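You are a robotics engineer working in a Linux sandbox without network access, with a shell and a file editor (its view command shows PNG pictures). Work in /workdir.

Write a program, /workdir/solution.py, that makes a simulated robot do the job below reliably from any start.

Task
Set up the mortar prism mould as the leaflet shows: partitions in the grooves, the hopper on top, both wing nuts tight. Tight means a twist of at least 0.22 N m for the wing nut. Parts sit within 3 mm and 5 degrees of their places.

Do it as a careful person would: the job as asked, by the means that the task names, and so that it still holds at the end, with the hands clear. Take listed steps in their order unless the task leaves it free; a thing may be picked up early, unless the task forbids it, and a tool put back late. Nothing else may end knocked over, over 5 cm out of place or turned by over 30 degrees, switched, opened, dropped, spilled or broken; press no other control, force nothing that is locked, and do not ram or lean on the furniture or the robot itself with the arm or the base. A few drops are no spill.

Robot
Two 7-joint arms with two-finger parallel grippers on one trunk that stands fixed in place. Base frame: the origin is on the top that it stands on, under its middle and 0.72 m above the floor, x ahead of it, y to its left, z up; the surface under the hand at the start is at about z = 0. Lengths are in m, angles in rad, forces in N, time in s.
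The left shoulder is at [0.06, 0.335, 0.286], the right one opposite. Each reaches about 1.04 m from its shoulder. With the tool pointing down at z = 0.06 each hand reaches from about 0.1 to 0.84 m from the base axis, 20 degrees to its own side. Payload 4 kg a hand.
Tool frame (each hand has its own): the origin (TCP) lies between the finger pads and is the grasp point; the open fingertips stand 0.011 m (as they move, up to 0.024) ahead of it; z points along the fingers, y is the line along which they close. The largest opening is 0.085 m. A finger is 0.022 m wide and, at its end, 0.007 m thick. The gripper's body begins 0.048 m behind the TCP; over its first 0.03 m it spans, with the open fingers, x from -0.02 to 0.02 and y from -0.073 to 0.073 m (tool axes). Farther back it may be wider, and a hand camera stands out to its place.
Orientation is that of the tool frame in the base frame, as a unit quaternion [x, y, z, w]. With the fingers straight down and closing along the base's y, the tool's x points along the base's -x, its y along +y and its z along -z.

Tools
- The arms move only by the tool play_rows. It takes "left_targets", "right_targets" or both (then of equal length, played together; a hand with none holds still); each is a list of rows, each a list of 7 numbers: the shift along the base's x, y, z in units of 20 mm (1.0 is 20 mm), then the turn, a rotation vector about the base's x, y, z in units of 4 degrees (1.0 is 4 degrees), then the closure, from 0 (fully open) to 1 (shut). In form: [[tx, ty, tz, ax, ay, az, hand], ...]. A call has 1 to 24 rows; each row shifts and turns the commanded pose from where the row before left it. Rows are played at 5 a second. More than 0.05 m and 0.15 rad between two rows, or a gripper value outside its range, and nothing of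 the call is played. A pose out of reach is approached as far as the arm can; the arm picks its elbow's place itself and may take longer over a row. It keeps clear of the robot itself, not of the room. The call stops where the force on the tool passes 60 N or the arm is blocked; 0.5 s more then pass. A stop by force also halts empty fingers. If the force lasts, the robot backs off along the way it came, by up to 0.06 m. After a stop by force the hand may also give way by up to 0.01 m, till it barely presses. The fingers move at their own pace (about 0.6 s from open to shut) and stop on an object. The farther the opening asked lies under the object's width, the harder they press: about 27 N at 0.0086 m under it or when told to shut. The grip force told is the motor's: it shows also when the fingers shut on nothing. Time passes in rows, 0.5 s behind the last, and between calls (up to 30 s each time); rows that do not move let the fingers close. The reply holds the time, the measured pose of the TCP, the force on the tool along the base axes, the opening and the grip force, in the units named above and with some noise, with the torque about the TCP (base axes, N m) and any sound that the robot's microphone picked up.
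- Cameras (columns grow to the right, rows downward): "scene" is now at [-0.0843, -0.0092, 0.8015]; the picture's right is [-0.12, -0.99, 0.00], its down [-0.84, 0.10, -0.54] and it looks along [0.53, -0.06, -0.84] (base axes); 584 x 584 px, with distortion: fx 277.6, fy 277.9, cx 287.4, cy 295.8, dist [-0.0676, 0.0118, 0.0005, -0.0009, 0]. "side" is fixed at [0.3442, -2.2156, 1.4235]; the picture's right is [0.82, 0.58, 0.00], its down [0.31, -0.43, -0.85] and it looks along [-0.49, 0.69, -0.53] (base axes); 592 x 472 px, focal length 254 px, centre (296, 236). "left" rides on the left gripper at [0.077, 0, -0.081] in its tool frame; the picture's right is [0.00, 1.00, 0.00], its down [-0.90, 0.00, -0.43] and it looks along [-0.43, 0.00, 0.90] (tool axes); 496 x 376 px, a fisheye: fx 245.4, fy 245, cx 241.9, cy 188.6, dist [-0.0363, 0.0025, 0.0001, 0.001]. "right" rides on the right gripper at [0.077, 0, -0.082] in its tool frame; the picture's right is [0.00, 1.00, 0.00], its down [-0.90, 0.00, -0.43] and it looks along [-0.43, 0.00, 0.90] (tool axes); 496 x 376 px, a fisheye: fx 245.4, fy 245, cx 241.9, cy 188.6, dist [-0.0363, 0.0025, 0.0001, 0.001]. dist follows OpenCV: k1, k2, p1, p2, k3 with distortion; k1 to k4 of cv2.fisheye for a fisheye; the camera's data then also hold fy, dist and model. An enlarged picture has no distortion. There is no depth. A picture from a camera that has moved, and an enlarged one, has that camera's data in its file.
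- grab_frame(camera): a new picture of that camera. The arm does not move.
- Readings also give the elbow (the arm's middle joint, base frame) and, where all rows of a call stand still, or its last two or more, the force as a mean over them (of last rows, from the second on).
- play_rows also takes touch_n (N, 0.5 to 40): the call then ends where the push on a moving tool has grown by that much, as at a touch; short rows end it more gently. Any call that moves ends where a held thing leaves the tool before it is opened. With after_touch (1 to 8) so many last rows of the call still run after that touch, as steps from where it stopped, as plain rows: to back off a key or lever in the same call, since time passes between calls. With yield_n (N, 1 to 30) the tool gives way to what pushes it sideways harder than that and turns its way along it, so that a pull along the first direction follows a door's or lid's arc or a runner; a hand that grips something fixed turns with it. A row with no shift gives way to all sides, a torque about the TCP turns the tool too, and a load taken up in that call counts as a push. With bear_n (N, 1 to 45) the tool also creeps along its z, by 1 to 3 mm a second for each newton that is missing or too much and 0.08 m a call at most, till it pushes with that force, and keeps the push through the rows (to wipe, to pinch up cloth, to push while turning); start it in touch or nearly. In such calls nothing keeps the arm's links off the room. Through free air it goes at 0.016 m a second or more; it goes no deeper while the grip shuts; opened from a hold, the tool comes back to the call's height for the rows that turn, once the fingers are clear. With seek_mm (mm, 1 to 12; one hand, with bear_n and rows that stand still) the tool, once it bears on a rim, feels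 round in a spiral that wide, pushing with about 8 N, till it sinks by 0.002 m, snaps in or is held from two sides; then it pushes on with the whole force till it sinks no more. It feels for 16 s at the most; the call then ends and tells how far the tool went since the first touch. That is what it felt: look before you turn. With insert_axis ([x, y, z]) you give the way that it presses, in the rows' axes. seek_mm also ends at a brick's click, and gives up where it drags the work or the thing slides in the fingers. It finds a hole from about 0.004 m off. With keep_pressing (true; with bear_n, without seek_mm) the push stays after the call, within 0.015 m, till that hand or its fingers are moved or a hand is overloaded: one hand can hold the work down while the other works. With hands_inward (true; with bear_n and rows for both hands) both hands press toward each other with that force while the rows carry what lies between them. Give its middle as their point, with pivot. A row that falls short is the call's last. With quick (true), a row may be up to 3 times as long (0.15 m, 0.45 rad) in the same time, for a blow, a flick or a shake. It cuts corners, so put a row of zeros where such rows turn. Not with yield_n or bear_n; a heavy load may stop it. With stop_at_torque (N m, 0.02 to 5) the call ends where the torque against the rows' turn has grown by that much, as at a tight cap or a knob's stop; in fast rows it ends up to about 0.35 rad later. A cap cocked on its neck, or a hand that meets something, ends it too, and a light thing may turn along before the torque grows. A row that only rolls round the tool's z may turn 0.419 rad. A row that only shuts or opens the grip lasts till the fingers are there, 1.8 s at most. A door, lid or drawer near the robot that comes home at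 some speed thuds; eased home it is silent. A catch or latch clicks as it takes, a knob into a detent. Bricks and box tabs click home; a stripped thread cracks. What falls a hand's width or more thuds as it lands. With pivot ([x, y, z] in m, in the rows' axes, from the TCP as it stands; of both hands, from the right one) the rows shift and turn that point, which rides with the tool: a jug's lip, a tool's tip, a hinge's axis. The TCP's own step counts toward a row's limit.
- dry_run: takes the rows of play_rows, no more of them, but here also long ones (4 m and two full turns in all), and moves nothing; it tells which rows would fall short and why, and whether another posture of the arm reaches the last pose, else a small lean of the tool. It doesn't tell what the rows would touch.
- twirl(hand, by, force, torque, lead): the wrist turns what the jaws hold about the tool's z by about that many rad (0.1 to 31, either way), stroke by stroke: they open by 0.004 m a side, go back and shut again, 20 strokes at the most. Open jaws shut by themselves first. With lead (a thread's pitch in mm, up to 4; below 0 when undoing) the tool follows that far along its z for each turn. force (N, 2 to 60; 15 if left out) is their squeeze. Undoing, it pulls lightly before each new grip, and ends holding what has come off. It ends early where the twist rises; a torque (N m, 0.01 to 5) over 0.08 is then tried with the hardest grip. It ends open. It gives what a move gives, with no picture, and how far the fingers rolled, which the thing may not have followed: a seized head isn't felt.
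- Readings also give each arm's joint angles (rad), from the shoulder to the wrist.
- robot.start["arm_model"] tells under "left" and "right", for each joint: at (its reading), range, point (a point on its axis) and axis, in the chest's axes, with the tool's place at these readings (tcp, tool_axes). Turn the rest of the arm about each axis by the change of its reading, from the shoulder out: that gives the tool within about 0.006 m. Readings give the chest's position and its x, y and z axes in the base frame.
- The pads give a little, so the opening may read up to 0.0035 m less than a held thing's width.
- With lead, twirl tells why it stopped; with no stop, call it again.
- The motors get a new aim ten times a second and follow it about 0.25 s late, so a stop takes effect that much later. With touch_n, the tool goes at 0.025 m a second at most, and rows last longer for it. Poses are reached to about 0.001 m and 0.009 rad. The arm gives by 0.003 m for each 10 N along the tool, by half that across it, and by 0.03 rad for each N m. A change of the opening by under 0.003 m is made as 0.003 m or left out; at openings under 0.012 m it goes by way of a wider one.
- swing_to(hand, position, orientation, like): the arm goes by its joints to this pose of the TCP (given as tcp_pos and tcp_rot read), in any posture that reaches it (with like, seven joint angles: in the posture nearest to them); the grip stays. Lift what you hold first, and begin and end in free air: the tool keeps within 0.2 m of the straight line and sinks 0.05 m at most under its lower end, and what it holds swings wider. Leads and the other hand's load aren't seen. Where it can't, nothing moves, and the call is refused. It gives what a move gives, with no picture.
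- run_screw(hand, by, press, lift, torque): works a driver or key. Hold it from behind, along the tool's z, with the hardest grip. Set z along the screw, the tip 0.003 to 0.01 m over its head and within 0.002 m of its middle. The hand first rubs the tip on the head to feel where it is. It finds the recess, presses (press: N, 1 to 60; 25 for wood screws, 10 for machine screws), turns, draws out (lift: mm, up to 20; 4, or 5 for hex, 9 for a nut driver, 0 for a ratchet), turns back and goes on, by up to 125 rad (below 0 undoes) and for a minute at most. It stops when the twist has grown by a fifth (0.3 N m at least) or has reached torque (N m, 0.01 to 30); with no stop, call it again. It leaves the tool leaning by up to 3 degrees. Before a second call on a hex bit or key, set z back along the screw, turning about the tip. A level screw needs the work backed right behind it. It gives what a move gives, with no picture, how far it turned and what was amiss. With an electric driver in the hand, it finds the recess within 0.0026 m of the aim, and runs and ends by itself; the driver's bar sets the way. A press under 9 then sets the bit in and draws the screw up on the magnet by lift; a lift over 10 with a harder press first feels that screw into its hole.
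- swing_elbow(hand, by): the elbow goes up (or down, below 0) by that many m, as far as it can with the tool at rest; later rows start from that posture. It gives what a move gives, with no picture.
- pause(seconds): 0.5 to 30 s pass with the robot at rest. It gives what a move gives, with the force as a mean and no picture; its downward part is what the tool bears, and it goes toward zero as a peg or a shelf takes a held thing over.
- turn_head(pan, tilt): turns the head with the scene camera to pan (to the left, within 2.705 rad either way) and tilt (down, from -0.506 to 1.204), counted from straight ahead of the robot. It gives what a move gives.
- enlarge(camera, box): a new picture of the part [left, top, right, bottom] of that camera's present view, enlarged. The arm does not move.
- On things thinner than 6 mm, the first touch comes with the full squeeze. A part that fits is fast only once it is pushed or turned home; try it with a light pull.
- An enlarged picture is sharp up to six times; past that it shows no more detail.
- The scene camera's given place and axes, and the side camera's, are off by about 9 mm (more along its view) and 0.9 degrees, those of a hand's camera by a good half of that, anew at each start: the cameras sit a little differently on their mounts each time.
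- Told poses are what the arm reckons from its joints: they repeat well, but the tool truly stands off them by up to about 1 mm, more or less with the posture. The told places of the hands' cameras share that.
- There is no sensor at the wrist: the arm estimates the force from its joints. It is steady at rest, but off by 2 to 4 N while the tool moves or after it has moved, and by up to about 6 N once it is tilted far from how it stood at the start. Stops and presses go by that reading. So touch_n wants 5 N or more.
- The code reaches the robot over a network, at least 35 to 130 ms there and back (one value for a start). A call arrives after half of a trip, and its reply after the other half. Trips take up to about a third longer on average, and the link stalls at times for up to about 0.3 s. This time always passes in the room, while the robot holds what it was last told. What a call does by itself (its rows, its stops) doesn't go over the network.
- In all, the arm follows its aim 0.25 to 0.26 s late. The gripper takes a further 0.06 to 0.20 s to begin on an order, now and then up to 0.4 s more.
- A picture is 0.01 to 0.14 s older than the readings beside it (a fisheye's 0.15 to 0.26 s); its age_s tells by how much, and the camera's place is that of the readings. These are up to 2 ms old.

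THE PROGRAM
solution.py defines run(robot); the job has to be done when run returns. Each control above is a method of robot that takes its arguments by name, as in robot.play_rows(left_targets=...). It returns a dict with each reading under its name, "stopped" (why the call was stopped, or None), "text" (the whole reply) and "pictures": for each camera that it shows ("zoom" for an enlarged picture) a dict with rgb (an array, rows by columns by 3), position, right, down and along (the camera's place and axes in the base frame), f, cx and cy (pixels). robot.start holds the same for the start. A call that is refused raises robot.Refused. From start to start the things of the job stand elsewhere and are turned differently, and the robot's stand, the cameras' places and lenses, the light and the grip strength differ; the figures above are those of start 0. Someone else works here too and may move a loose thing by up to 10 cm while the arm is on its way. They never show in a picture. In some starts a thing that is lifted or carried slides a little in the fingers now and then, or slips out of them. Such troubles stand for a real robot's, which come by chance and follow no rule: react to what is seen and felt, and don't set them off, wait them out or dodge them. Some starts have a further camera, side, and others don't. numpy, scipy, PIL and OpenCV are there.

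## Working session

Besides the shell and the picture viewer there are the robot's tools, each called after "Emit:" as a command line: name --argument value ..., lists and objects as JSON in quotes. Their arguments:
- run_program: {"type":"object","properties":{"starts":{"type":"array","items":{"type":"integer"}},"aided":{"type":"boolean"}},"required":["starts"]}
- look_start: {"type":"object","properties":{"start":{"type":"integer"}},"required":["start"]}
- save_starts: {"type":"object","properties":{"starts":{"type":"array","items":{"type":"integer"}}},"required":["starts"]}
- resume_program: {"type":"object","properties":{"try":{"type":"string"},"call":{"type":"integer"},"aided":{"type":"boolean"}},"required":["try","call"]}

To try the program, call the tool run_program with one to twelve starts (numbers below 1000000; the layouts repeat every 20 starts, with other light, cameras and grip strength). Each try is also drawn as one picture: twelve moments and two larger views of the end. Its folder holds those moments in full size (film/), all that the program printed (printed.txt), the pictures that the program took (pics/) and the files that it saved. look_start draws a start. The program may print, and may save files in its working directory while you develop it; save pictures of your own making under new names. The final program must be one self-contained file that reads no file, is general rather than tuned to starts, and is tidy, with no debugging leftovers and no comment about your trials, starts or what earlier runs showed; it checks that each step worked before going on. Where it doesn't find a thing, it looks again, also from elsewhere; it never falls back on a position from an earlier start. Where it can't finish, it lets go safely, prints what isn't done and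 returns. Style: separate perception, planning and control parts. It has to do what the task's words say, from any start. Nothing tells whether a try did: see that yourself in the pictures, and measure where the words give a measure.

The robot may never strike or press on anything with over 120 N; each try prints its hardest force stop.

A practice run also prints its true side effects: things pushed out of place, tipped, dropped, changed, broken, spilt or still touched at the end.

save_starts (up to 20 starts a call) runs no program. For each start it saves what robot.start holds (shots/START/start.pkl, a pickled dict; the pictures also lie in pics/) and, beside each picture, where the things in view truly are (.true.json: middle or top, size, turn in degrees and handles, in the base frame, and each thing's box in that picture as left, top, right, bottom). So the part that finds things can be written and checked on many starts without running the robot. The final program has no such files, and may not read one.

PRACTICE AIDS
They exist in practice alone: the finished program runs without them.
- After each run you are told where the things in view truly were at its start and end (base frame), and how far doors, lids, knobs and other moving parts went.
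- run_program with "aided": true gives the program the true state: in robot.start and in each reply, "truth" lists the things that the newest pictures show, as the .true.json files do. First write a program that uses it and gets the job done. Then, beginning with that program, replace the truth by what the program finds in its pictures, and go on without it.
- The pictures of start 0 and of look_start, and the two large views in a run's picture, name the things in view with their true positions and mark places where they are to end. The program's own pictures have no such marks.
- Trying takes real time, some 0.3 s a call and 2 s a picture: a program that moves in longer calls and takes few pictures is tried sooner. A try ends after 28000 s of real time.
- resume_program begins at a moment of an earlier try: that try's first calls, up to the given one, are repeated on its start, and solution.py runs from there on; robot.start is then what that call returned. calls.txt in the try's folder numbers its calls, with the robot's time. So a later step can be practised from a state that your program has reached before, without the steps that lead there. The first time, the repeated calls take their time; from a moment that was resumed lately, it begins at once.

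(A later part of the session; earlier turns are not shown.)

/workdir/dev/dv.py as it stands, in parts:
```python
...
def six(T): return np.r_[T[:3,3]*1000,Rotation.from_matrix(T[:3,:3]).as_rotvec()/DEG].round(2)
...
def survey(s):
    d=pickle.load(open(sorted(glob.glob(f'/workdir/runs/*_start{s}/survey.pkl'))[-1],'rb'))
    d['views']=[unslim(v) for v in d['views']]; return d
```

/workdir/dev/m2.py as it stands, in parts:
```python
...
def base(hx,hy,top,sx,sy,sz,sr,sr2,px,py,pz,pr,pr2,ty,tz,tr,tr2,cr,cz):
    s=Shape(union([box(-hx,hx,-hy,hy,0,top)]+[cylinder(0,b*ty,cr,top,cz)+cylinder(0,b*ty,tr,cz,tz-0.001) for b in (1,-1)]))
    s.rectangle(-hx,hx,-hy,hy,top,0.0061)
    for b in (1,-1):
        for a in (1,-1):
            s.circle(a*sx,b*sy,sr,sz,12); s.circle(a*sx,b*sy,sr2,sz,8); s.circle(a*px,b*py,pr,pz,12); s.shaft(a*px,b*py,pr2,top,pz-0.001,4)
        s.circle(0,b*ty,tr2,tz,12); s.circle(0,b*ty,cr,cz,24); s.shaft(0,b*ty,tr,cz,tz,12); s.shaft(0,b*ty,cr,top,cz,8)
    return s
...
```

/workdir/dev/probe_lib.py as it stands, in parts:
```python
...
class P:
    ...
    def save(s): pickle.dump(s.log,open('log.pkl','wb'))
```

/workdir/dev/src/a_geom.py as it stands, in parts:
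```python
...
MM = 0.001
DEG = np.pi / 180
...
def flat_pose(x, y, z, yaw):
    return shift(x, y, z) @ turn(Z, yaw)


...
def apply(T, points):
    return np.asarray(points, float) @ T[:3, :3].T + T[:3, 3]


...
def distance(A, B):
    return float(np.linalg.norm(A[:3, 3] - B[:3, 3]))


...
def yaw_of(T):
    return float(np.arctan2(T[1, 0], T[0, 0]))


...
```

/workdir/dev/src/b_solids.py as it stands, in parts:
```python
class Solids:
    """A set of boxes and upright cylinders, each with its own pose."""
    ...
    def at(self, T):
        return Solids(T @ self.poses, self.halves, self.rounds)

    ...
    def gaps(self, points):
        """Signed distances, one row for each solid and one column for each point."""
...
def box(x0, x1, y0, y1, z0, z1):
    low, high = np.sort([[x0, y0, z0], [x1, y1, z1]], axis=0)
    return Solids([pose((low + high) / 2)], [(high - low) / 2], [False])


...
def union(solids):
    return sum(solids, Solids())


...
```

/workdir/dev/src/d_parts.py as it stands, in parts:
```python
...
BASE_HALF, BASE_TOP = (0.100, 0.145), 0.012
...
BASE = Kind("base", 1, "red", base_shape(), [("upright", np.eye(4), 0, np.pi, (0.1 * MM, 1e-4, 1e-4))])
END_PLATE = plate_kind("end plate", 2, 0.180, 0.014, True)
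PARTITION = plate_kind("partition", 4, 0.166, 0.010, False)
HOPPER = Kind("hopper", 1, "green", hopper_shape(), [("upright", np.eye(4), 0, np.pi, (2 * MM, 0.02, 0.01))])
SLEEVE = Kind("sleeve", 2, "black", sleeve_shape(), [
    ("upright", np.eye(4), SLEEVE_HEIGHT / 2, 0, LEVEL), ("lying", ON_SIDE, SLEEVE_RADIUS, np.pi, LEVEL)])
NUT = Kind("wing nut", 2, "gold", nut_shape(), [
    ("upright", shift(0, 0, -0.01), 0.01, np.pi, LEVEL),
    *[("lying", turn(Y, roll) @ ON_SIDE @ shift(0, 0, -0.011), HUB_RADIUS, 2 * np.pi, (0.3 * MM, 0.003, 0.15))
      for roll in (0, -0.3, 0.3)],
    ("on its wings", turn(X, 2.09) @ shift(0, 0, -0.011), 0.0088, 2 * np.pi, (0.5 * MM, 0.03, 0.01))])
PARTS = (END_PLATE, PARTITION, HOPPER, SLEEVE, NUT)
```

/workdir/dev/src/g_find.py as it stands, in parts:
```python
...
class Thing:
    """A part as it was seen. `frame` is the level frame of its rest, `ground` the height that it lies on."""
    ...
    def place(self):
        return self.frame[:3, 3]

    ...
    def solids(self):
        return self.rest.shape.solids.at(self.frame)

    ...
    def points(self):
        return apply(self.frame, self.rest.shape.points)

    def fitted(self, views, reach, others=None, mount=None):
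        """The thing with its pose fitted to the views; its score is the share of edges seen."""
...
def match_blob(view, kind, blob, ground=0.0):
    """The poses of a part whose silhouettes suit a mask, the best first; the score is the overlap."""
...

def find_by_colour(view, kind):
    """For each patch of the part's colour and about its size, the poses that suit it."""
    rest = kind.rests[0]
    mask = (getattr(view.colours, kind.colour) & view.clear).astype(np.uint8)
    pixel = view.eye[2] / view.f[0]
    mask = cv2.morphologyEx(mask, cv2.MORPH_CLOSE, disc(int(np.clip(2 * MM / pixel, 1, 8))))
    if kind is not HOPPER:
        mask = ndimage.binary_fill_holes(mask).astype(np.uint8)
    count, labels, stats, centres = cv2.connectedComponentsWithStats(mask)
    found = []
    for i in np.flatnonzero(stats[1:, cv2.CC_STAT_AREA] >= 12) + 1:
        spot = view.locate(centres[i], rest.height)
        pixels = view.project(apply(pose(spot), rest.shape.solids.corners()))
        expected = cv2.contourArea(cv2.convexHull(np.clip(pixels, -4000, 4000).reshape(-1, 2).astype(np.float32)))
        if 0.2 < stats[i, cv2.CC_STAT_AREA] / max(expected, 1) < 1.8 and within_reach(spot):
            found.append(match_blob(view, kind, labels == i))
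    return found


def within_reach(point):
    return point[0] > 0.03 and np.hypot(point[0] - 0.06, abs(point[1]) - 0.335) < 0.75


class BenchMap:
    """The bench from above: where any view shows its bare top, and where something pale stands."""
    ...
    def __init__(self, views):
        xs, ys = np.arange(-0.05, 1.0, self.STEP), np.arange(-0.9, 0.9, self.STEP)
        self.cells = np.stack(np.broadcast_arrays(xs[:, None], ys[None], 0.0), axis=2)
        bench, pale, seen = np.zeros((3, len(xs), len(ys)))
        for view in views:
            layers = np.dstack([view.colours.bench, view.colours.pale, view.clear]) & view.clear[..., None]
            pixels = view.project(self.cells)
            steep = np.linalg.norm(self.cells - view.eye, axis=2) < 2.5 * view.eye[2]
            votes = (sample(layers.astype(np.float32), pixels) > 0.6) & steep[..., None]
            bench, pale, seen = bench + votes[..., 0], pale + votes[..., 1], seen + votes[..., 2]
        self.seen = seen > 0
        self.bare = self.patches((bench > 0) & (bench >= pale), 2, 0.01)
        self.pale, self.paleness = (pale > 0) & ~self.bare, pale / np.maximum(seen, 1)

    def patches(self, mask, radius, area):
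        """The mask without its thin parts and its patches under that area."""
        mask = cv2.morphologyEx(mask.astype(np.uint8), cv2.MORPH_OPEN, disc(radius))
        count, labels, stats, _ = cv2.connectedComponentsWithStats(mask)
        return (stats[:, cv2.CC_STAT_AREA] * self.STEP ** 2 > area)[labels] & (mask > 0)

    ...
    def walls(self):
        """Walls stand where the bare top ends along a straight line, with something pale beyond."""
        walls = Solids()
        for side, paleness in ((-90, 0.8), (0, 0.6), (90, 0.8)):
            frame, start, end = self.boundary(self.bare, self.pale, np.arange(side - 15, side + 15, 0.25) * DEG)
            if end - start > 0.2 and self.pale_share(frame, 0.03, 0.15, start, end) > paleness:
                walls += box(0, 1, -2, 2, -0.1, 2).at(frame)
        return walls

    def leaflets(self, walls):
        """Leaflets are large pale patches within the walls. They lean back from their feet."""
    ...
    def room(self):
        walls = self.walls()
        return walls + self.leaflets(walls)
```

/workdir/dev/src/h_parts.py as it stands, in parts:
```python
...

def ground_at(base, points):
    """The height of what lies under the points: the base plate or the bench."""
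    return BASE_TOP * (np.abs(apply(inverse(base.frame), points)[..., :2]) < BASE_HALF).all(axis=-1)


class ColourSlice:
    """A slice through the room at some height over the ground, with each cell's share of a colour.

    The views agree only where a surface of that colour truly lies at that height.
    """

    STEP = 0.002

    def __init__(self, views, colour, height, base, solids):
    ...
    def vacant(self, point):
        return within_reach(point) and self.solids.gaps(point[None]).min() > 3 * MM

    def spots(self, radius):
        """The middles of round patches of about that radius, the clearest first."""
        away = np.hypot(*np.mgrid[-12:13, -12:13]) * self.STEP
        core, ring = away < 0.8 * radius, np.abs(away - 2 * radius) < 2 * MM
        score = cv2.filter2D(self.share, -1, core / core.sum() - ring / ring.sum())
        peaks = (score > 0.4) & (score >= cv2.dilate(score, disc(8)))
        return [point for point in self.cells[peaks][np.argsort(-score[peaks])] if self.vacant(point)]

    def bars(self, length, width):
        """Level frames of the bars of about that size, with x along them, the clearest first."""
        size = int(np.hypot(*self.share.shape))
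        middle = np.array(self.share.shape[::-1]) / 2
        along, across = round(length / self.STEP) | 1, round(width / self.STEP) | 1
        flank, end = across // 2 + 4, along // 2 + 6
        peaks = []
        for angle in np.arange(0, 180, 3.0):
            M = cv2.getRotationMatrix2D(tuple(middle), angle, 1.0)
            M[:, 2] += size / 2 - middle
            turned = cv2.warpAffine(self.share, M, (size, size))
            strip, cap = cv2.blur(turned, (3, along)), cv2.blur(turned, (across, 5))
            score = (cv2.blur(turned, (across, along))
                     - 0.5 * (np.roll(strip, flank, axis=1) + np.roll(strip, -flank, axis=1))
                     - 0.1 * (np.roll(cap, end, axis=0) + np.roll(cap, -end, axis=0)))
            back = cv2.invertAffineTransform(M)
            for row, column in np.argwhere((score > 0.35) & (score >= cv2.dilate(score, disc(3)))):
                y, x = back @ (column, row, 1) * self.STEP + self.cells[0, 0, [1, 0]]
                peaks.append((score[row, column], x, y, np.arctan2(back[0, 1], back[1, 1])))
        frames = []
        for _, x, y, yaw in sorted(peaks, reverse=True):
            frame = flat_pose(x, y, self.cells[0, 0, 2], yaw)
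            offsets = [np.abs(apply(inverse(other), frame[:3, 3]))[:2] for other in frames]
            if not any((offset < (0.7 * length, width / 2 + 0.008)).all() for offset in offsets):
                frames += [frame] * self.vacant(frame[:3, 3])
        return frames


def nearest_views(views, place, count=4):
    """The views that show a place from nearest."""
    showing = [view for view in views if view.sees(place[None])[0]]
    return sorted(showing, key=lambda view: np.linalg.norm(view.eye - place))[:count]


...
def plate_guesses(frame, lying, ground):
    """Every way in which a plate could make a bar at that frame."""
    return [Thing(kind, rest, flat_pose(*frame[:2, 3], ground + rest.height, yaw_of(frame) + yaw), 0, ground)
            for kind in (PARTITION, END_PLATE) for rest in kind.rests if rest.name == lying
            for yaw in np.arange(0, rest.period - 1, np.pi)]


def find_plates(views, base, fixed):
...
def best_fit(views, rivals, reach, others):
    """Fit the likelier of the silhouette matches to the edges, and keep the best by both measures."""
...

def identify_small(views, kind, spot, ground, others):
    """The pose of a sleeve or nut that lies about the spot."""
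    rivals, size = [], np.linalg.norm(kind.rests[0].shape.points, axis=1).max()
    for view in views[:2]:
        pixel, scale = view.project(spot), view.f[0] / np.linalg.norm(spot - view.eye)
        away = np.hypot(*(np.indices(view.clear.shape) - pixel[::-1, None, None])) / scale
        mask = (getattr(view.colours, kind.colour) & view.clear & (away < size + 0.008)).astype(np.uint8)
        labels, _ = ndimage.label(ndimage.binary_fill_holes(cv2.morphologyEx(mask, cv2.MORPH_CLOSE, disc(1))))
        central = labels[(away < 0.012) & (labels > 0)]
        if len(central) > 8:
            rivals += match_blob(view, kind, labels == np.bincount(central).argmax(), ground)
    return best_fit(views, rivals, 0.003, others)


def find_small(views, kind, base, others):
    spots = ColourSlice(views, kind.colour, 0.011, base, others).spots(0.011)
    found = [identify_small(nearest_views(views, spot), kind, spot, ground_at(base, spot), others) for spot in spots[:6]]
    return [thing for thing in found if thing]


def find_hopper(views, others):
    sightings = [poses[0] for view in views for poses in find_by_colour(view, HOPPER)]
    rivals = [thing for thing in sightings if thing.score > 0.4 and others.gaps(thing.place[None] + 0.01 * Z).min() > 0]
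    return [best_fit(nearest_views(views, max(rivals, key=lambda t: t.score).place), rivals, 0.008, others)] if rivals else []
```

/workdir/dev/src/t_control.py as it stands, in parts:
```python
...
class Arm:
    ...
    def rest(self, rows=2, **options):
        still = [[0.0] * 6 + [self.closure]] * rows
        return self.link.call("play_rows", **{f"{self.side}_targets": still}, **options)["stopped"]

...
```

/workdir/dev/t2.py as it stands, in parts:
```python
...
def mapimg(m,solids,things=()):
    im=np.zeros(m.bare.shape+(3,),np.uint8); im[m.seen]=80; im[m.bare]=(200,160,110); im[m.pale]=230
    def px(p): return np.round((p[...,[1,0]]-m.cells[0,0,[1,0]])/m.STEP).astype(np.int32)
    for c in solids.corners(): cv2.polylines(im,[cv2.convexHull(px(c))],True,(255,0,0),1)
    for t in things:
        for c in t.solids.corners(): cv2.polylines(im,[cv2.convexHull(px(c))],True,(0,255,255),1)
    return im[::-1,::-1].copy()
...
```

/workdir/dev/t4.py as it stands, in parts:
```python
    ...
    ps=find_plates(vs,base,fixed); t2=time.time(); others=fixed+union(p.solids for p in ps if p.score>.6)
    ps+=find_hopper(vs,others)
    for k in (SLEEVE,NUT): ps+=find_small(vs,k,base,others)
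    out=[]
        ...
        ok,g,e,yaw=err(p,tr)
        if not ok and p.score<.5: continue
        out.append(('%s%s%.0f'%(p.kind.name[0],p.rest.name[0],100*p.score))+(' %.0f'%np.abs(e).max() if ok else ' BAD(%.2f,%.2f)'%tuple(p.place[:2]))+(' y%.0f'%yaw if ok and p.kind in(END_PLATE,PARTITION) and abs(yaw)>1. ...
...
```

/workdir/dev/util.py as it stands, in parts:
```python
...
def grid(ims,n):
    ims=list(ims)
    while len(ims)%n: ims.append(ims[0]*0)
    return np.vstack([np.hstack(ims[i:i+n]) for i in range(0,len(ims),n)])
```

```bash
cd /workdir/dev; python3 - <<'E'
s=open('src/h_parts.py').read()
s=s.replace('''            if not any((offset < (0.7 * length, width / 2 + 0.008)).all() for offset in offsets):
                frames += [frame] * self.vacant(frame[:3, 3])
''','''            if self.vacant(frame[:3, 3]) and not any((o < (0.7 * length, width / 2 + 0.008)).all() for o in offsets):
                frames.append(frame)
''')
open('src/h_parts.py','w').write(s)
E
cat > both.sh <<'E'
(python3 $1 0 1 2 3 4 5 6 7 8 9 > /tmp/a.txt 2>&1 &  python3 $1 10 11 12 13 14 15 16 17 18 19 > /tmp/b.txt 2>&1; wait); cat /tmp/a.txt /tmp/b.txt
E
export OMP_NUM_THREADS=1; bash both.sh t4.py
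```

```text
0 5 2 pu88 2|pu84 2|pu82 3|eu70 4|pu76 4|eu78 2|hu77 3|su76 0|su71 0|sl62 BAD(0.41,-0.68)|sl63 BAD(0.41,-0.76)|wl59 8|wl75 1|wl55 BAD(0.49,-0.77) 
1 5 3 pu91 2|eu80 2|pu80 4|eu81 1|pu84 1|pu72 1|hu74 3|su76 2|su78 3|sl64 BAD(0.36,-0.68)|sl58 BAD(0.44,-0.68)|sl56 BAD(0.20,-0.76)|wo49 10|wl79 2|wl51 BAD(0.45,-0.76) 
2 5 3 pu82 4|pu70 6|eu69 3|pu86 5|eu76 1|pu70 5|pu50 BAD(0.31,-0.75)|hu84 1|su75 1|su78 1|sl62 BAD(0.41,-0.76)|sl57 BAD(0.41,-0.69)|sl53 BAD(0.28,-0.76)|wo47 10|wl52 BAD(0.49,-0.76) MISS wing nut
3 5 2 pu77 1|pu83 3|eu78 3|pu84 1|pu86 6|eu77 2|hu74 5|su85 2|su84 2|sl66 BAD(0.36,-0.68)|wl84 3 MISS wing nut
4 5 3 pu87 1|pu87 1|eu78 1|eu80 1|pu78 1|pu63 5|hu80 2|su75 2|su70 1|sl57 BAD(0.41,-0.76)|sl58 BAD(0.41,-0.68)|wl76 2|wl52 BAD(0.50,-0.75)|wl52 2 
5 5 3 eu81 2|pu74 2|pu77 2|pu73 3|eu74 4|pu74 5|hu77 3|su72 2|su71 3|sl57 BAD(0.25,-0.76)|sl64 BAD(0.41,-0.68)|sl56 BAD(0.58,-0.66)|wl75 3|wl71 2|wl51 BAD(0.49,-0.76) 
6 5 3 pu78 6|pu73 1|pu88 4|eu78 1|eu71 0 y-180|pu71 7|hu83 0|su81 1|su79 2|sl57 BAD(0.36,-0.63)|sl62 BAD(0.45,-0.64)|wl79 2|wl53 BAD(0.45,-0.71)|wl54 BAD(0.46,-0.70) MISS wing nut
7 5 3 pu89 2|eu83 1|pu85 3|pu88 5|eu84 2|pu75 7|hu81 2|su80 2|su85 1|sl63 BAD(0.41,-0.76)|sl53 BAD(0.39,-0.80)|sl64 BAD(0.41,-0.68)|wl89 3|wl73 2|wl55 BAD(0.50,-0.76) 
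8 5 2 pu82 6|pu83 2|pu80 3|eu77 2|eu74 3|pu72 8|hu82 1|su68 2|su63 1|sl59 BAD(0.23,-0.77)|su58 BAD(0.42,-0.76)|sl51 BAD(0.39,-0.80)|su56 BAD(0.75,-0.30)|wl73 2|wu55 6|wl54 BAD(0.49,-0.77) 
9 5 3 pu76 3|eu82 0|pu76 2|eu82 2|pu74 2|pu59 BAD(0.53,-0.72)|pf86 2|hu84 2|su77 2|su79 2|sl58 BAD(0.27,-0.75)|sl58 BAD(0.41,-0.56)|wu56 6|wu54 5|wl51 BAD(0.49,-0.56)|wl54 BAD(0.49,-0.56) 
10 5 3 pu91 3|pu87 1|eu79 2|eu77 2|pu91 5|pu79 2|pu50 BAD(0.36,-0.75)|hu79 2|su76 2|su75 2|su62 BAD(0.25,-0.76)|sl66 BAD(0.41,-0.68)|sl60 BAD(0.50,-0.69)|wl78 3|wu55 11|wl52 BAD(0.50,-0.75) 
11 6 2 pu93 2|eu90 2|pu92 1|eu88 1|pu91 5|pu70 1|pu53 BAD(0.52,-0.73)|hu78 3|su81 1|su81 1|sl51 BAD(0.39,-0.81)|sl65 BAD(0.41,-0.48)|wu53 7|wu56 6|wl53 BAD(0.50,-0.56)|wl56 BAD(0.50,-0.56) 
12 5 2 pu92 3|pu85 3|eu80 3|eu77 1|pu89 6|pu88 4|pu55 BAD(0.31,-0.65)|hu79 2|su79 0|su77 1|sl63 BAD(0.41,-0.66)|sl51 BAD(0.27,-0.81)|sl64 BAD(0.41,-0.58)|sl60 BAD(0.50,-0.58)|wl81 0|wu56 7|wl54 BAD(0.50,-0.65) 
13 5 3 pu87 3|pu79 4|pu81 3|eu76 2|pu73 8|eu81 5|hu79 1|su80 1|su84 2|sl59 BAD(0.41,-0.76)|sl53 BAD(0.23,-0.77)|sl61 BAD(0.41,-0.68)|sl58 BAD(0.50,-0.69)|wu55 7|wu43 8|wl53 BAD(0.50,-0.76) 
14 5 2 pu85 0|pu82 1|eu82 1|eu84 1|pu85 6|pu88 3|pu60 BAD(0.39,-0.74)|ef51 BAD(0.63,0.24)|hu82 2|su80 1|su71 4|sl60 BAD(0.25,-0.66)|sl62 BAD(0.42,-0.66)|sl59 BAD(0.41,-0.58)|sl60 BAD(0.50,-0.58)|wl75 1|wl59 6|wl58 BAD(0.50,-0.66) 
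15 5 3 pu78 2|pu87 3|eu75 2|eu82 4|pu77 5|pu82 3|ef38 23|hu82 2|su85 1|su81 1|sl57 BAD(0.42,-0.76)|su57 BAD(0.41,-0.68)|sl63 BAD(0.50,-0.68)|sl51 BAD(0.24,-0.76)|wl83 2|wl66 2|wu52 BAD(0.48,-0.76) 
16 5 3 pu78 3|pu79 4|pu77 2|eu77 3|eu64 1|hu89 1|su76 1|su76 1|sl66 BAD(0.41,-0.76)|sl58 BAD(0.41,-0.68)|sl59 BAD(0.50,-0.69)|wl79 1|wu53 4|wl56 BAD(0.50,-0.76) MISS partition plate
17 5 3 pu89 1|pu82 2|eu81 1|eu83 1|pu87 6|pu72 3|hu82 1|su77 1|su81 0|sl63 BAD(0.41,-0.71)|sl54 BAD(0.24,-0.71)|sl51 BAD(0.55,0.24)|sl59 BAD(0.50,-0.64)|wl77 1|wl61 2|wl53 BAD(0.50,-0.70) 
18 5 2 pu82 2|eu81 2|eu73 1|pu82 2|pu69 3|pu52 BAD(0.53,-0.72)|pf84 3|hu90 2|su77 0|su73 2|sl54 BAD(0.24,-0.57)|sl57 BAD(0.41,-0.56)|sl66 BAD(0.41,-0.48)|wl76 3|wu40 4 
19 5 3 pu87 3|pu87 1|pu81 1|eu66 3|pu84 2|eu82 6|hu73 1|su72 2|su81 3|sl62 BAD(0.41,-0.48)|su57 BAD(0.50,-0.48)|wl77 3|wu48 7|wl53 BAD(0.49,-0.56) 
```

```bash
cd /workdir/dev; export OMP_NUM_THREADS=1; cat > t6.py <<'E'
from dv import *
from t2 import mapimg
import sys
ims=[]
for s in map(int,sys.argv[1:]):
    d=survey(s); vs=d['views'][2:]; base=Thing(BASE,BASE.rests[0],d['base']); m=BenchMap(vs); room=m.room()
    ims.append(mapimg(m,room,[base])); cv2.putText(ims[-1],str(s),(5,20),0,0.7,(0,255,255),2)
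    sl=ColourSlice(vs,'steel',.0425,base,room); ims.append(cv2.resize((np.dstack([sl.share[::-1,::-1]]*3)*255).astype(np.uint8),ims[-1].shape[1::-1]))
save('a.png',grid(ims,2))
E
python3 t6.py 16 6 14
```

```text
(no output)
```

View /workdir/pics/a.png

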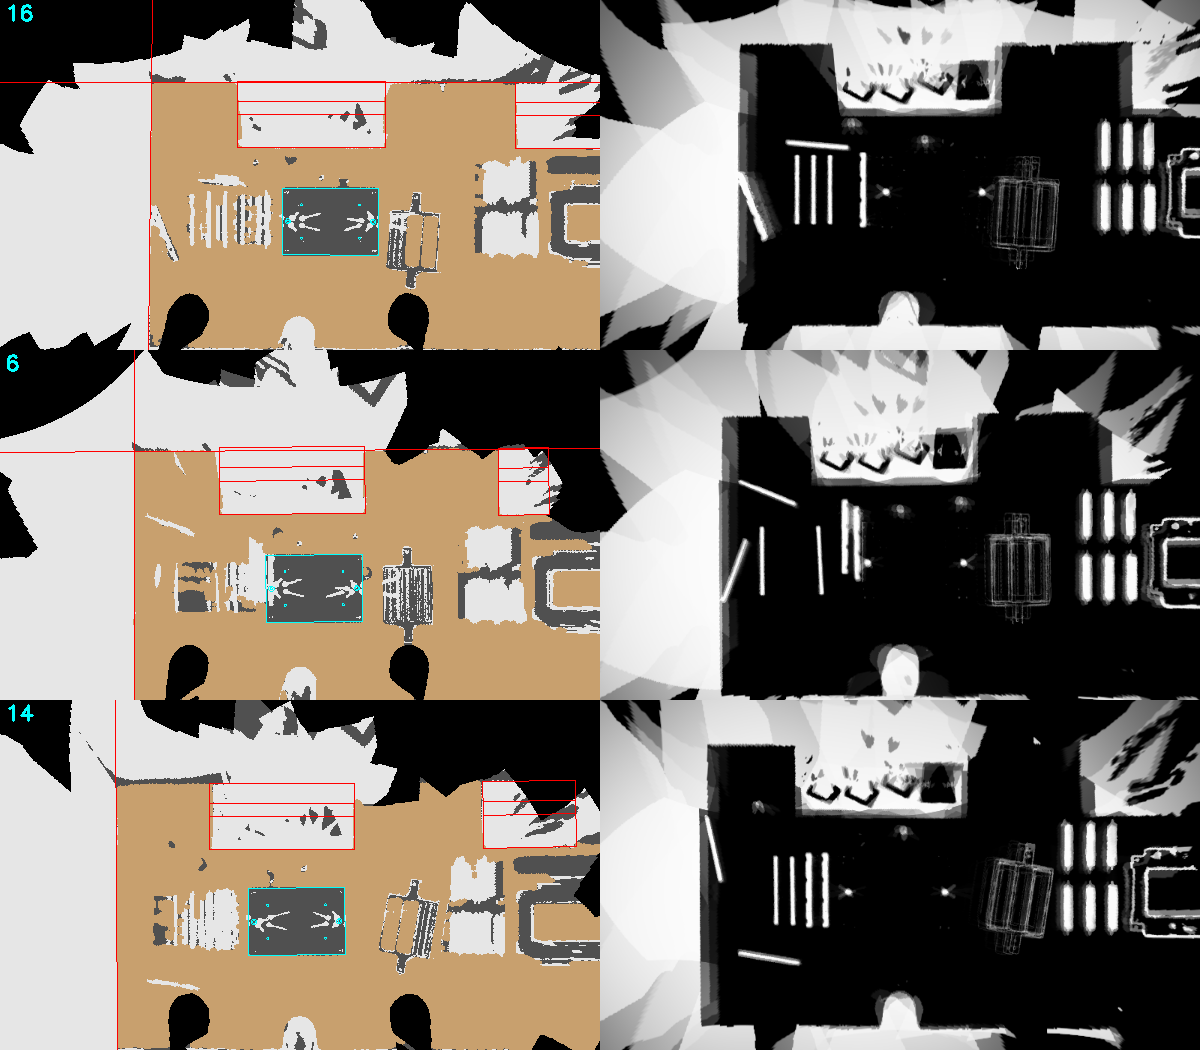

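```bash
cd /workdir/dev; export OMP_NUM_THREADS=1; sed -i 's/self.boundary(self.bare, self.pale, np.arange(side/self.boundary(self.bare, self.seen \& ~self.bare, np.arange(side/' src/g_find.py; cat > /tmp/x.py <<'E'
from dv import *
for s in range(20):
    d=survey(s); vs=d['views'][2:]; m=BenchMap(vs); w=m.walls(); l=m.leaflets(w)
    print(s,'y0 %.3f'%d['base'][1,3],[(round(yaw_of(T)/DEG,1),round(float(T[:3,3]@T[:3,0]-.5),3)) for T in w.poses],[(T[:2,3].round(3).tolist(),round(yaw_of(T)/DEG),round(float(2*h[1]),2)) for T,h in list(zip(l.poses,l.halves))[1::2]])
d=survey(16); vs=d['views'][2:]; base=Thing(BASE,BASE.rests[0],d['base']); room=BenchMap(vs).room(); fixed=room+base.solids
for f in ColourSlice(vs,'steel',.0425,base,fixed).bars(.166,.009): print(six(f))
for p in find_plates(vs,base,fixed): print(p.kind.name,p.rest.name,six(p.frame),round(p.score,2))
E
PYTHONPATH=. python3 /tmp/x.py
```

```text
Traceback (most recent call last):
  File "/tmp/x.py", line 1, in <module>
    from dv import *
  File "/workdir/dev/dv.py", line 2, in <module>
    exec(''.join(open(f).read() for f in sorted(glob.glob('/workdir/dev/src/[a-y]_*.py'))))
    ~~~~^^^^^^^^^^^^^^^^^^^^^^^^^^^^^^^^^^^^^^^^^^^^^^^^^^^^^^^^^^^^^^^^^^^^^^^^^^^^^^^^^^^
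  File "<string>", line 4, in <module>
ModuleNotFoundError: No module named 'cv2'
```

```bash
cd /workdir/dev; export OMP_NUM_THREADS=1; python3 - < /tmp/x.py
```

```text
0 y0 -0.091 [(0.0, 0.75), (89.0, 0.453)] [([0.695, -0.034], -178, 0.43), ([0.703, -0.725], -179, 0.16)]
1 y0 -0.092 [(0.0, 0.702), (90.3, 0.447)] [([0.654, -0.776], 180, 0.26), ([0.654, -0.039], 180, 0.44)]
2 y0 -0.092 [(0.2, 0.747), (89.5, 0.45)] [([0.701, -0.102], -179, 0.43), ([0.707, -0.733], -178, 0.18)]
3 y0 -0.091 [(0.2, 0.699), (90.3, 0.447)] [([0.654, -0.776], 180, 0.26), ([0.654, -0.043], 180, 0.45)]
4 y0 -0.092 [(0.5, 0.747), (89.5, 0.453)] [([0.704, -0.727], 178, 0.15), ([0.702, -0.036], 180, 0.44)]
5 y0 -0.094 [(0.0, 0.747), (89.2, 0.45)] [([0.702, -0.042], 180, 0.44), ([0.705, -0.777], 180, 0.26)]
6 y0 -0.044 [(0.2, 0.696), (90.0, 0.495)] [([0.654, -0.672], -180, 0.15), ([0.657, 0.022], -180, 0.44)]
7 y0 -0.091 [(0.0, 0.747), (89.2, 0.453)] [([0.702, -0.733], 180, 0.18), ([0.705, -0.048], -180, 0.44)]
8 y0 -0.093 [(0.0, 0.747), (89.2, 0.45)] [([0.702, -0.036], 180, 0.44), ([0.705, -0.724], 180, 0.16)]
9 y0 0.109 [(0.0, 0.747), (90.0, 0.651)] [([0.687, 0.169], 179, 0.44), ([0.705, -0.667], 180, 0.45)]
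10 y0 -0.093 [(0.2, 0.75), (89.8, 0.45)] [([0.705, -0.774], 180, 0.26), ([0.708, -0.013], 180, 0.44)]
11 y0 0.107 [(-0.2, 0.747), (90.0, 0.651)] [([0.7, 0.095], -178, 0.45), ([0.702, -0.664], 180, 0.44)]
12 y0 0.007 [(0.5, 0.753), (90.0, 0.549)] [([0.705, -0.68], -179, 0.28), ([0.703, 0.057], 180, 0.43)]
13 y0 -0.093 [(0.0, 0.75), (89.2, 0.45)] [([0.7, -0.01], -178, 0.44), ([0.701, -0.78], 179, 0.26)]
14 y0 0.008 [(0.2, 0.747), (90.3, 0.546)] [([0.699, 0.053], 180, 0.43), ([0.705, -0.689], -179, 0.28)]
15 y0 -0.092 [(0.0, 0.747), (89.5, 0.45)] [([0.705, -0.731], -180, 0.17), ([0.705, -0.024], 180, 0.43)]
16 y0 -0.093 [(0.0, 0.75), (89.5, 0.45)] [([0.702, -0.777], 180, 0.26), ([0.705, -0.036], 180, 0.44)]
17 y0 -0.043 [(0.2, 0.747), (89.2, 0.501)] [([0.702, 0.045], 180, 0.43), ([0.705, -0.753], 180, 0.3)]
18 y0 0.107 [(0.0, 0.75), (89.2, 0.651)] [([0.702, -0.672], 180, 0.44), ([0.702, 0.158], 180, 0.44)]
19 y0 0.109 [(0.2, 0.747), (90.0, 0.651)] [([0.711, -0.663], -179, 0.44), ([0.707, 0.123], -180, 0.45)]
[340.  230.   42.5   0.    0.    0. ]
[338.  186.   42.5   0.    0.    0. ]
[340.  274.   42.5   0.    0.    0. ]
[340.   96.   42.5   0.    0.    0. ]
[ 310.36 -755.6    42.5     0.      0.     -3.  ]
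[ 296.42  391.48   42.5    -0.     -0.   -159.  ]
[ 440.81  170.25   42.5    -0.     -0.   -102.  ]
partition upright [339.12 229.57  21.94   0.33   0.37  -0.02] 0.78
partition upright [339.01 185.6   21.48   0.14  -0.53   0.07] 0.79
partition upright [338.91 272.04  24.94  -1.51   0.27  -0.36] 0.77
end plate upright [338.94  97.9   21.7    2.09  -0.12  -0.32] 0.77
partition upright [ 308.5  -751.78   24.38   -1.44    1.43   -1.32] 0.49
end plate upright [298.21 396.3   19.18   1.53  -0.25  22.3 ] 0.64
end plate upright [443.45 173.11  16.67   4.43   5.88  84.54] 0.39
partition flat [ 287.17 -686.37    7.88   -3.     -0.4     0.66] 0.3
partition flat [ 292.23 -629.93    5.43   -8.7     1.22   -1.33] 0.31
partition flat [ 274.86 -562.61    7.88   -1.1     1.52   -1.61] 0.3
partition flat [ 459.22 -564.64    5.92   -0.77   -0.35    0.4 ] 0.29
partition flat [ 460.53 -624.26   10.15    8.11   -6.15 -172.88] 0.26
partition flat [ 455.43 -691.08    9.09  -10.97   -0.42   -0.9 ] 0.27
partition flat [ 290.34  404.2    11.06   -2.11   11.72 -157.02] 0.38
```

```bash
cd /workdir/dev; export OMP_NUM_THREADS=1; python3 - <<'E'
s=open('src/h_parts.py').read()
old=s[s.index("        frames = []\n"):s.index("def nearest_views")]
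s=s.replace(old,'''        frames, taken = [], Solids()
        spine = np.linspace(-0.45, 0.45, 31)[:, None] * length * X
        for _, x, y, yaw in sorted(peaks, reverse=True):
            frame = flat_pose(x, y, self.cells[0, 0, 2], yaw)
            if self.vacant(frame[:3, 3]) and taken.gaps(apply(frame, spine)).min(initial=1) > 4 * MM:
                frames.append(frame)
                taken += box(-length / 2, length / 2, -width / 2, width / 2, -1, 1).at(frame)
        return frames


''')
old=s[s.index("def identify_small"):]
s=s.replace(old,'''def find_coloured(views, kind, base, others):
    """The hoppers, sleeves or nuts that at least two views agree on."""
    sightings = [poses for view in views for poses in find_by_colour(view, kind, base) if poses[0].score > 0.5]
    sightings = [poses for poses in sightings if others.gaps(poses[0].place[None] + 0.01 * Z).min() > 3 * MM]
    sightings.sort(key=lambda poses: -poses[0].score)
    size, found = np.abs(kind.shape.points[:, :2]).max(), []
    while sightings and len(found) < kind.count + 3:
        first = sightings[0][0]
        agreeing = [poses for poses in sightings if distance(poses[0].frame, first.frame) < 0.4 * size + 0.007]
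        sightings = [poses for poses in sightings if distance(poses[0].frame, first.frame) > size + 0.007]
        if len(agreeing) > 1:
            rivals = [thing for poses in agreeing[:2] for thing in poses[:3]]
            found.append(best_fit(nearest_views(views, first.place), rivals, 0.003 + 0.03 * size, others))
    return found
''')
old=s[s.index("    def spots("):s.index("    def bars(")]
s=s.replace(old,'')
old=s[s.index("def ground_at("):s.index("class ColourSlice")]
s=s.replace(old,'')
open('src/h_parts.py','w').write(s)
g=open('src/g_find.py').read()
g=g.replace("def find_by_colour(view, kind):",old.replace('''    return BASE_TOP *''','''    if base is None:
        return 0.0
    return BASE_TOP *''')+"def find_by_colour(view, kind, base=None):").replace("found.append(match_blob(view, kind, labels == i))","found.append(match_blob(view, kind, labels == i, ground_at(base, spot)))")
open('src/g_find.py','w').write(g)
t=open('t4.py').read()
t=t.replace("    ps+=find_hopper(vs,others)\n","").replace("for k in (SLEEVE,NUT): ps+=find_small(vs,k,base,others)","for k in (HOPPER,SLEEVE,NUT): ps+=find_coloured(vs,k,base,others)")
t=t.replace("if not ok and p.score<.5: continue","if not ok and p.score<.5 or ok and p.kind in (END_PLATE,PARTITION) and p.score>.65 and abs(yaw)<2: continue")
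open('t4.py','w').write(t)
E
bash both.sh t4.py
```

```text
0 6 3 hu77 3|su71 0|su77 0|wl81 2|wl75 1 
1 5 3 hu74 3|su78 3|su76 2|wl81 3|wl80 2 
2 6 3 pu50 BAD(0.31,-0.75)|hu84 1|su75 1|su78 1|wl82 2|wl77 2|wl55 BAD(0.51,-0.75) 
3 5 3 hu74 5|su85 2|su85 2|wl84 3|wl59 BAD(0.46,-0.76)|wl74 1 
4 5 3 pu63 5|hu81 2|su70 1|su75 2|wl78 2|wl69 2 
5 5 3 hu77 3|su72 2|su71 3|wl76 3|wl73 2 
6 6 3 eu71 0 y-180|hu83 0|su81 1|su79 2|wl79 1|wl76 1 
7 5 3 hu81 2|su85 1|su80 2|wl91 3|wl85 2|wo62 BAD(0.50,-0.75) 
8 5 3 hu82 1|su63 1|su68 2|wl73 2|wl75 1|wo57 BAD(0.51,-0.75) 
9 6 3 pu59 BAD(0.53,-0.72)|hu84 2|su79 2|su78 2|wl77 1|wl79 0 
10 6 3 pu50 BAD(0.36,-0.75)|hu79 2|su75 2|su76 2|wl80 3|wl82 2|wo55 BAD(0.51,-0.75) 
11 6 3 pu53 BAD(0.52,-0.73)|hu78 3|su83 1|su81 1|sl57 BAD(0.39,-0.63)|wl79 3|wl77 1 
12 6 3 pu53 BAD(0.39,-0.74)|hu79 2|su77 1|su79 0|wl82 0|wl77 4 
13 6 3 hu79 1|su84 2|su80 1|wl78 3|wl84 2 
14 5 3 pu50 BAD(0.36,-0.65)|eu51 BAD(0.39,-0.75)|ef51 BAD(0.63,0.24)|hu82 2|su80 1|su71 4|wl74 3|wl80 2|wl60 BAD(0.51,-0.66) 
15 6 3 ef38 23|hu82 2|su81 1|su84 1|wl83 2|wl83 2 
16 5 3 eu64 1|hu89 1|su76 1|su76 1|wl78 1|wl79 1 
17 5 3 hu82 1|su77 1|su81 0|wl78 2|wl76 1 
18 6 3 pu52 BAD(0.53,-0.72)|hu90 2|su76 0|su74 2|wl77 3|wl78 3|wl56 BAD(0.51,-0.56) 
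19 6 3 hu74 1|su81 3|su73 2|wl84 3|wl55 BAD(0.51,-0.56)|wu73 3 
```

```bash
cd /workdir/dev; python3 - <<'E'
s=open('src/h_parts.py').read()
s=s.replace("self.solids.gaps(point[None]).min() > 3 * MM\n\n    def bars","self.solids.gaps(point[None] - 0.006 * Z).min() > 3 * MM\n\n    def bars")
s+='''

def find_parts(views, base, fixed, wanted):
    """The loose parts. Of look-alikes, those near the base plate are taken to be its own."""

    def likeliest(found):
        def merit(thing):
            return thing.score - max(distance(thing.frame, base.frame) - 0.5, 0)

        found = sorted((thing for thing in found if merit(thing) > 0.48), key=merit, reverse=True)
        return [thing for kind in PARTS for thing in [t for t in found if t.kind is kind][:wanted[kind] + 1]]

    things = likeliest(find_plates(views, base, fixed)) if wanted[END_PLATE] + wanted[PARTITION] else []
    for kind in (HOPPER, SLEEVE, NUT):
        others = fixed + union(thing.solids for thing in things)
        things += likeliest(find_coloured(views, kind, base, others))[:wanted[kind]]
    return things


def recognise(view, thing, others):
    """A thing as a close view shows it, or None if it is not about where it was."""
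    kind, frame = thing.kind, thing.frame
    if kind in (SLEEVE, NUT):
        near = [poses for poses in find_by_colour(view, kind, thing.ground) if distance(poses[0].frame, frame) < 0.03]
        rivals = min(near, key=lambda poses: distance(poses[0].frame, frame), default=[])
        found = best_fit([view], rivals, 0.002, others)
        found = found and found.fitted([view], 0.001, others)
    else:
        rivals = [thing] + (plate_guesses(frame, thing.rest.name, thing.ground) if kind is not HOPPER else [])
        fits = [rival.fitted([view], 0.01, others).fitted([view], 0.003, others) for rival in rivals]
        found = max(fits, key=lambda fit: fit.score + 0.03 * (fit.kind is kind))
    return found if found and found.score > 0.5 else None
'''
s=s.replace("find_by_colour(view, kind, base) if","find_by_colour(view, kind, base=base) if")
open('src/h_parts.py','w').write(s)
g=open('src/g_find.py').read()
g=g.replace('''    if base is None:
        return 0.0
''','').replace("def find_by_colour(view, kind, base=None):","def find_by_colour(view, kind, ground=0.0, base=None):").replace("labels == i, ground_at(base, spot)))","labels == i, ground_at(base, spot) if base else ground))")
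g=g.replace('''        self.pale, self.paleness =''','''        self.free = ndimage.distance_transform_edt(self.patches(bench > 0.7 * seen, 1, 0.01), self.STEP)
        self.pale, self.paleness =''')
g+='''
    def free_spots(self, radius):
        """Points of a coarse grid with nothing but bare top for that far round them."""
        return [point for point in self.cells[::7, ::7][self.free[::7, ::7] > radius] if within_reach(point)]
'''
open('src/g_find.py','w').write(g)
E
cat > /tmp/x.py <<'E'
from dv import *
from t2 import mapimg
ims=[]
for s in (1,6,9,13,18,19):
    d=survey(s); vs=d['views'][2:]; base=Thing(BASE,BASE.rests[0],d['base']); m=BenchMap(vs)
    im=mapimg(m,Solids(),[base])[::-1,::-1]; im[m.free>0]=(0,100,0); im[m.free>.035]=(0,180,0); im[m.free>.06]=(0,255,0)
    ims.append(im[::-1,::-1][80:].copy()); cv2.putText(ims[-1],str(s),(5,20),0,0.7,(0,255,255),2)
save('a.png',grid(ims,2))
E
python3 - < /tmp/x.py
```

```text
(no output)
```

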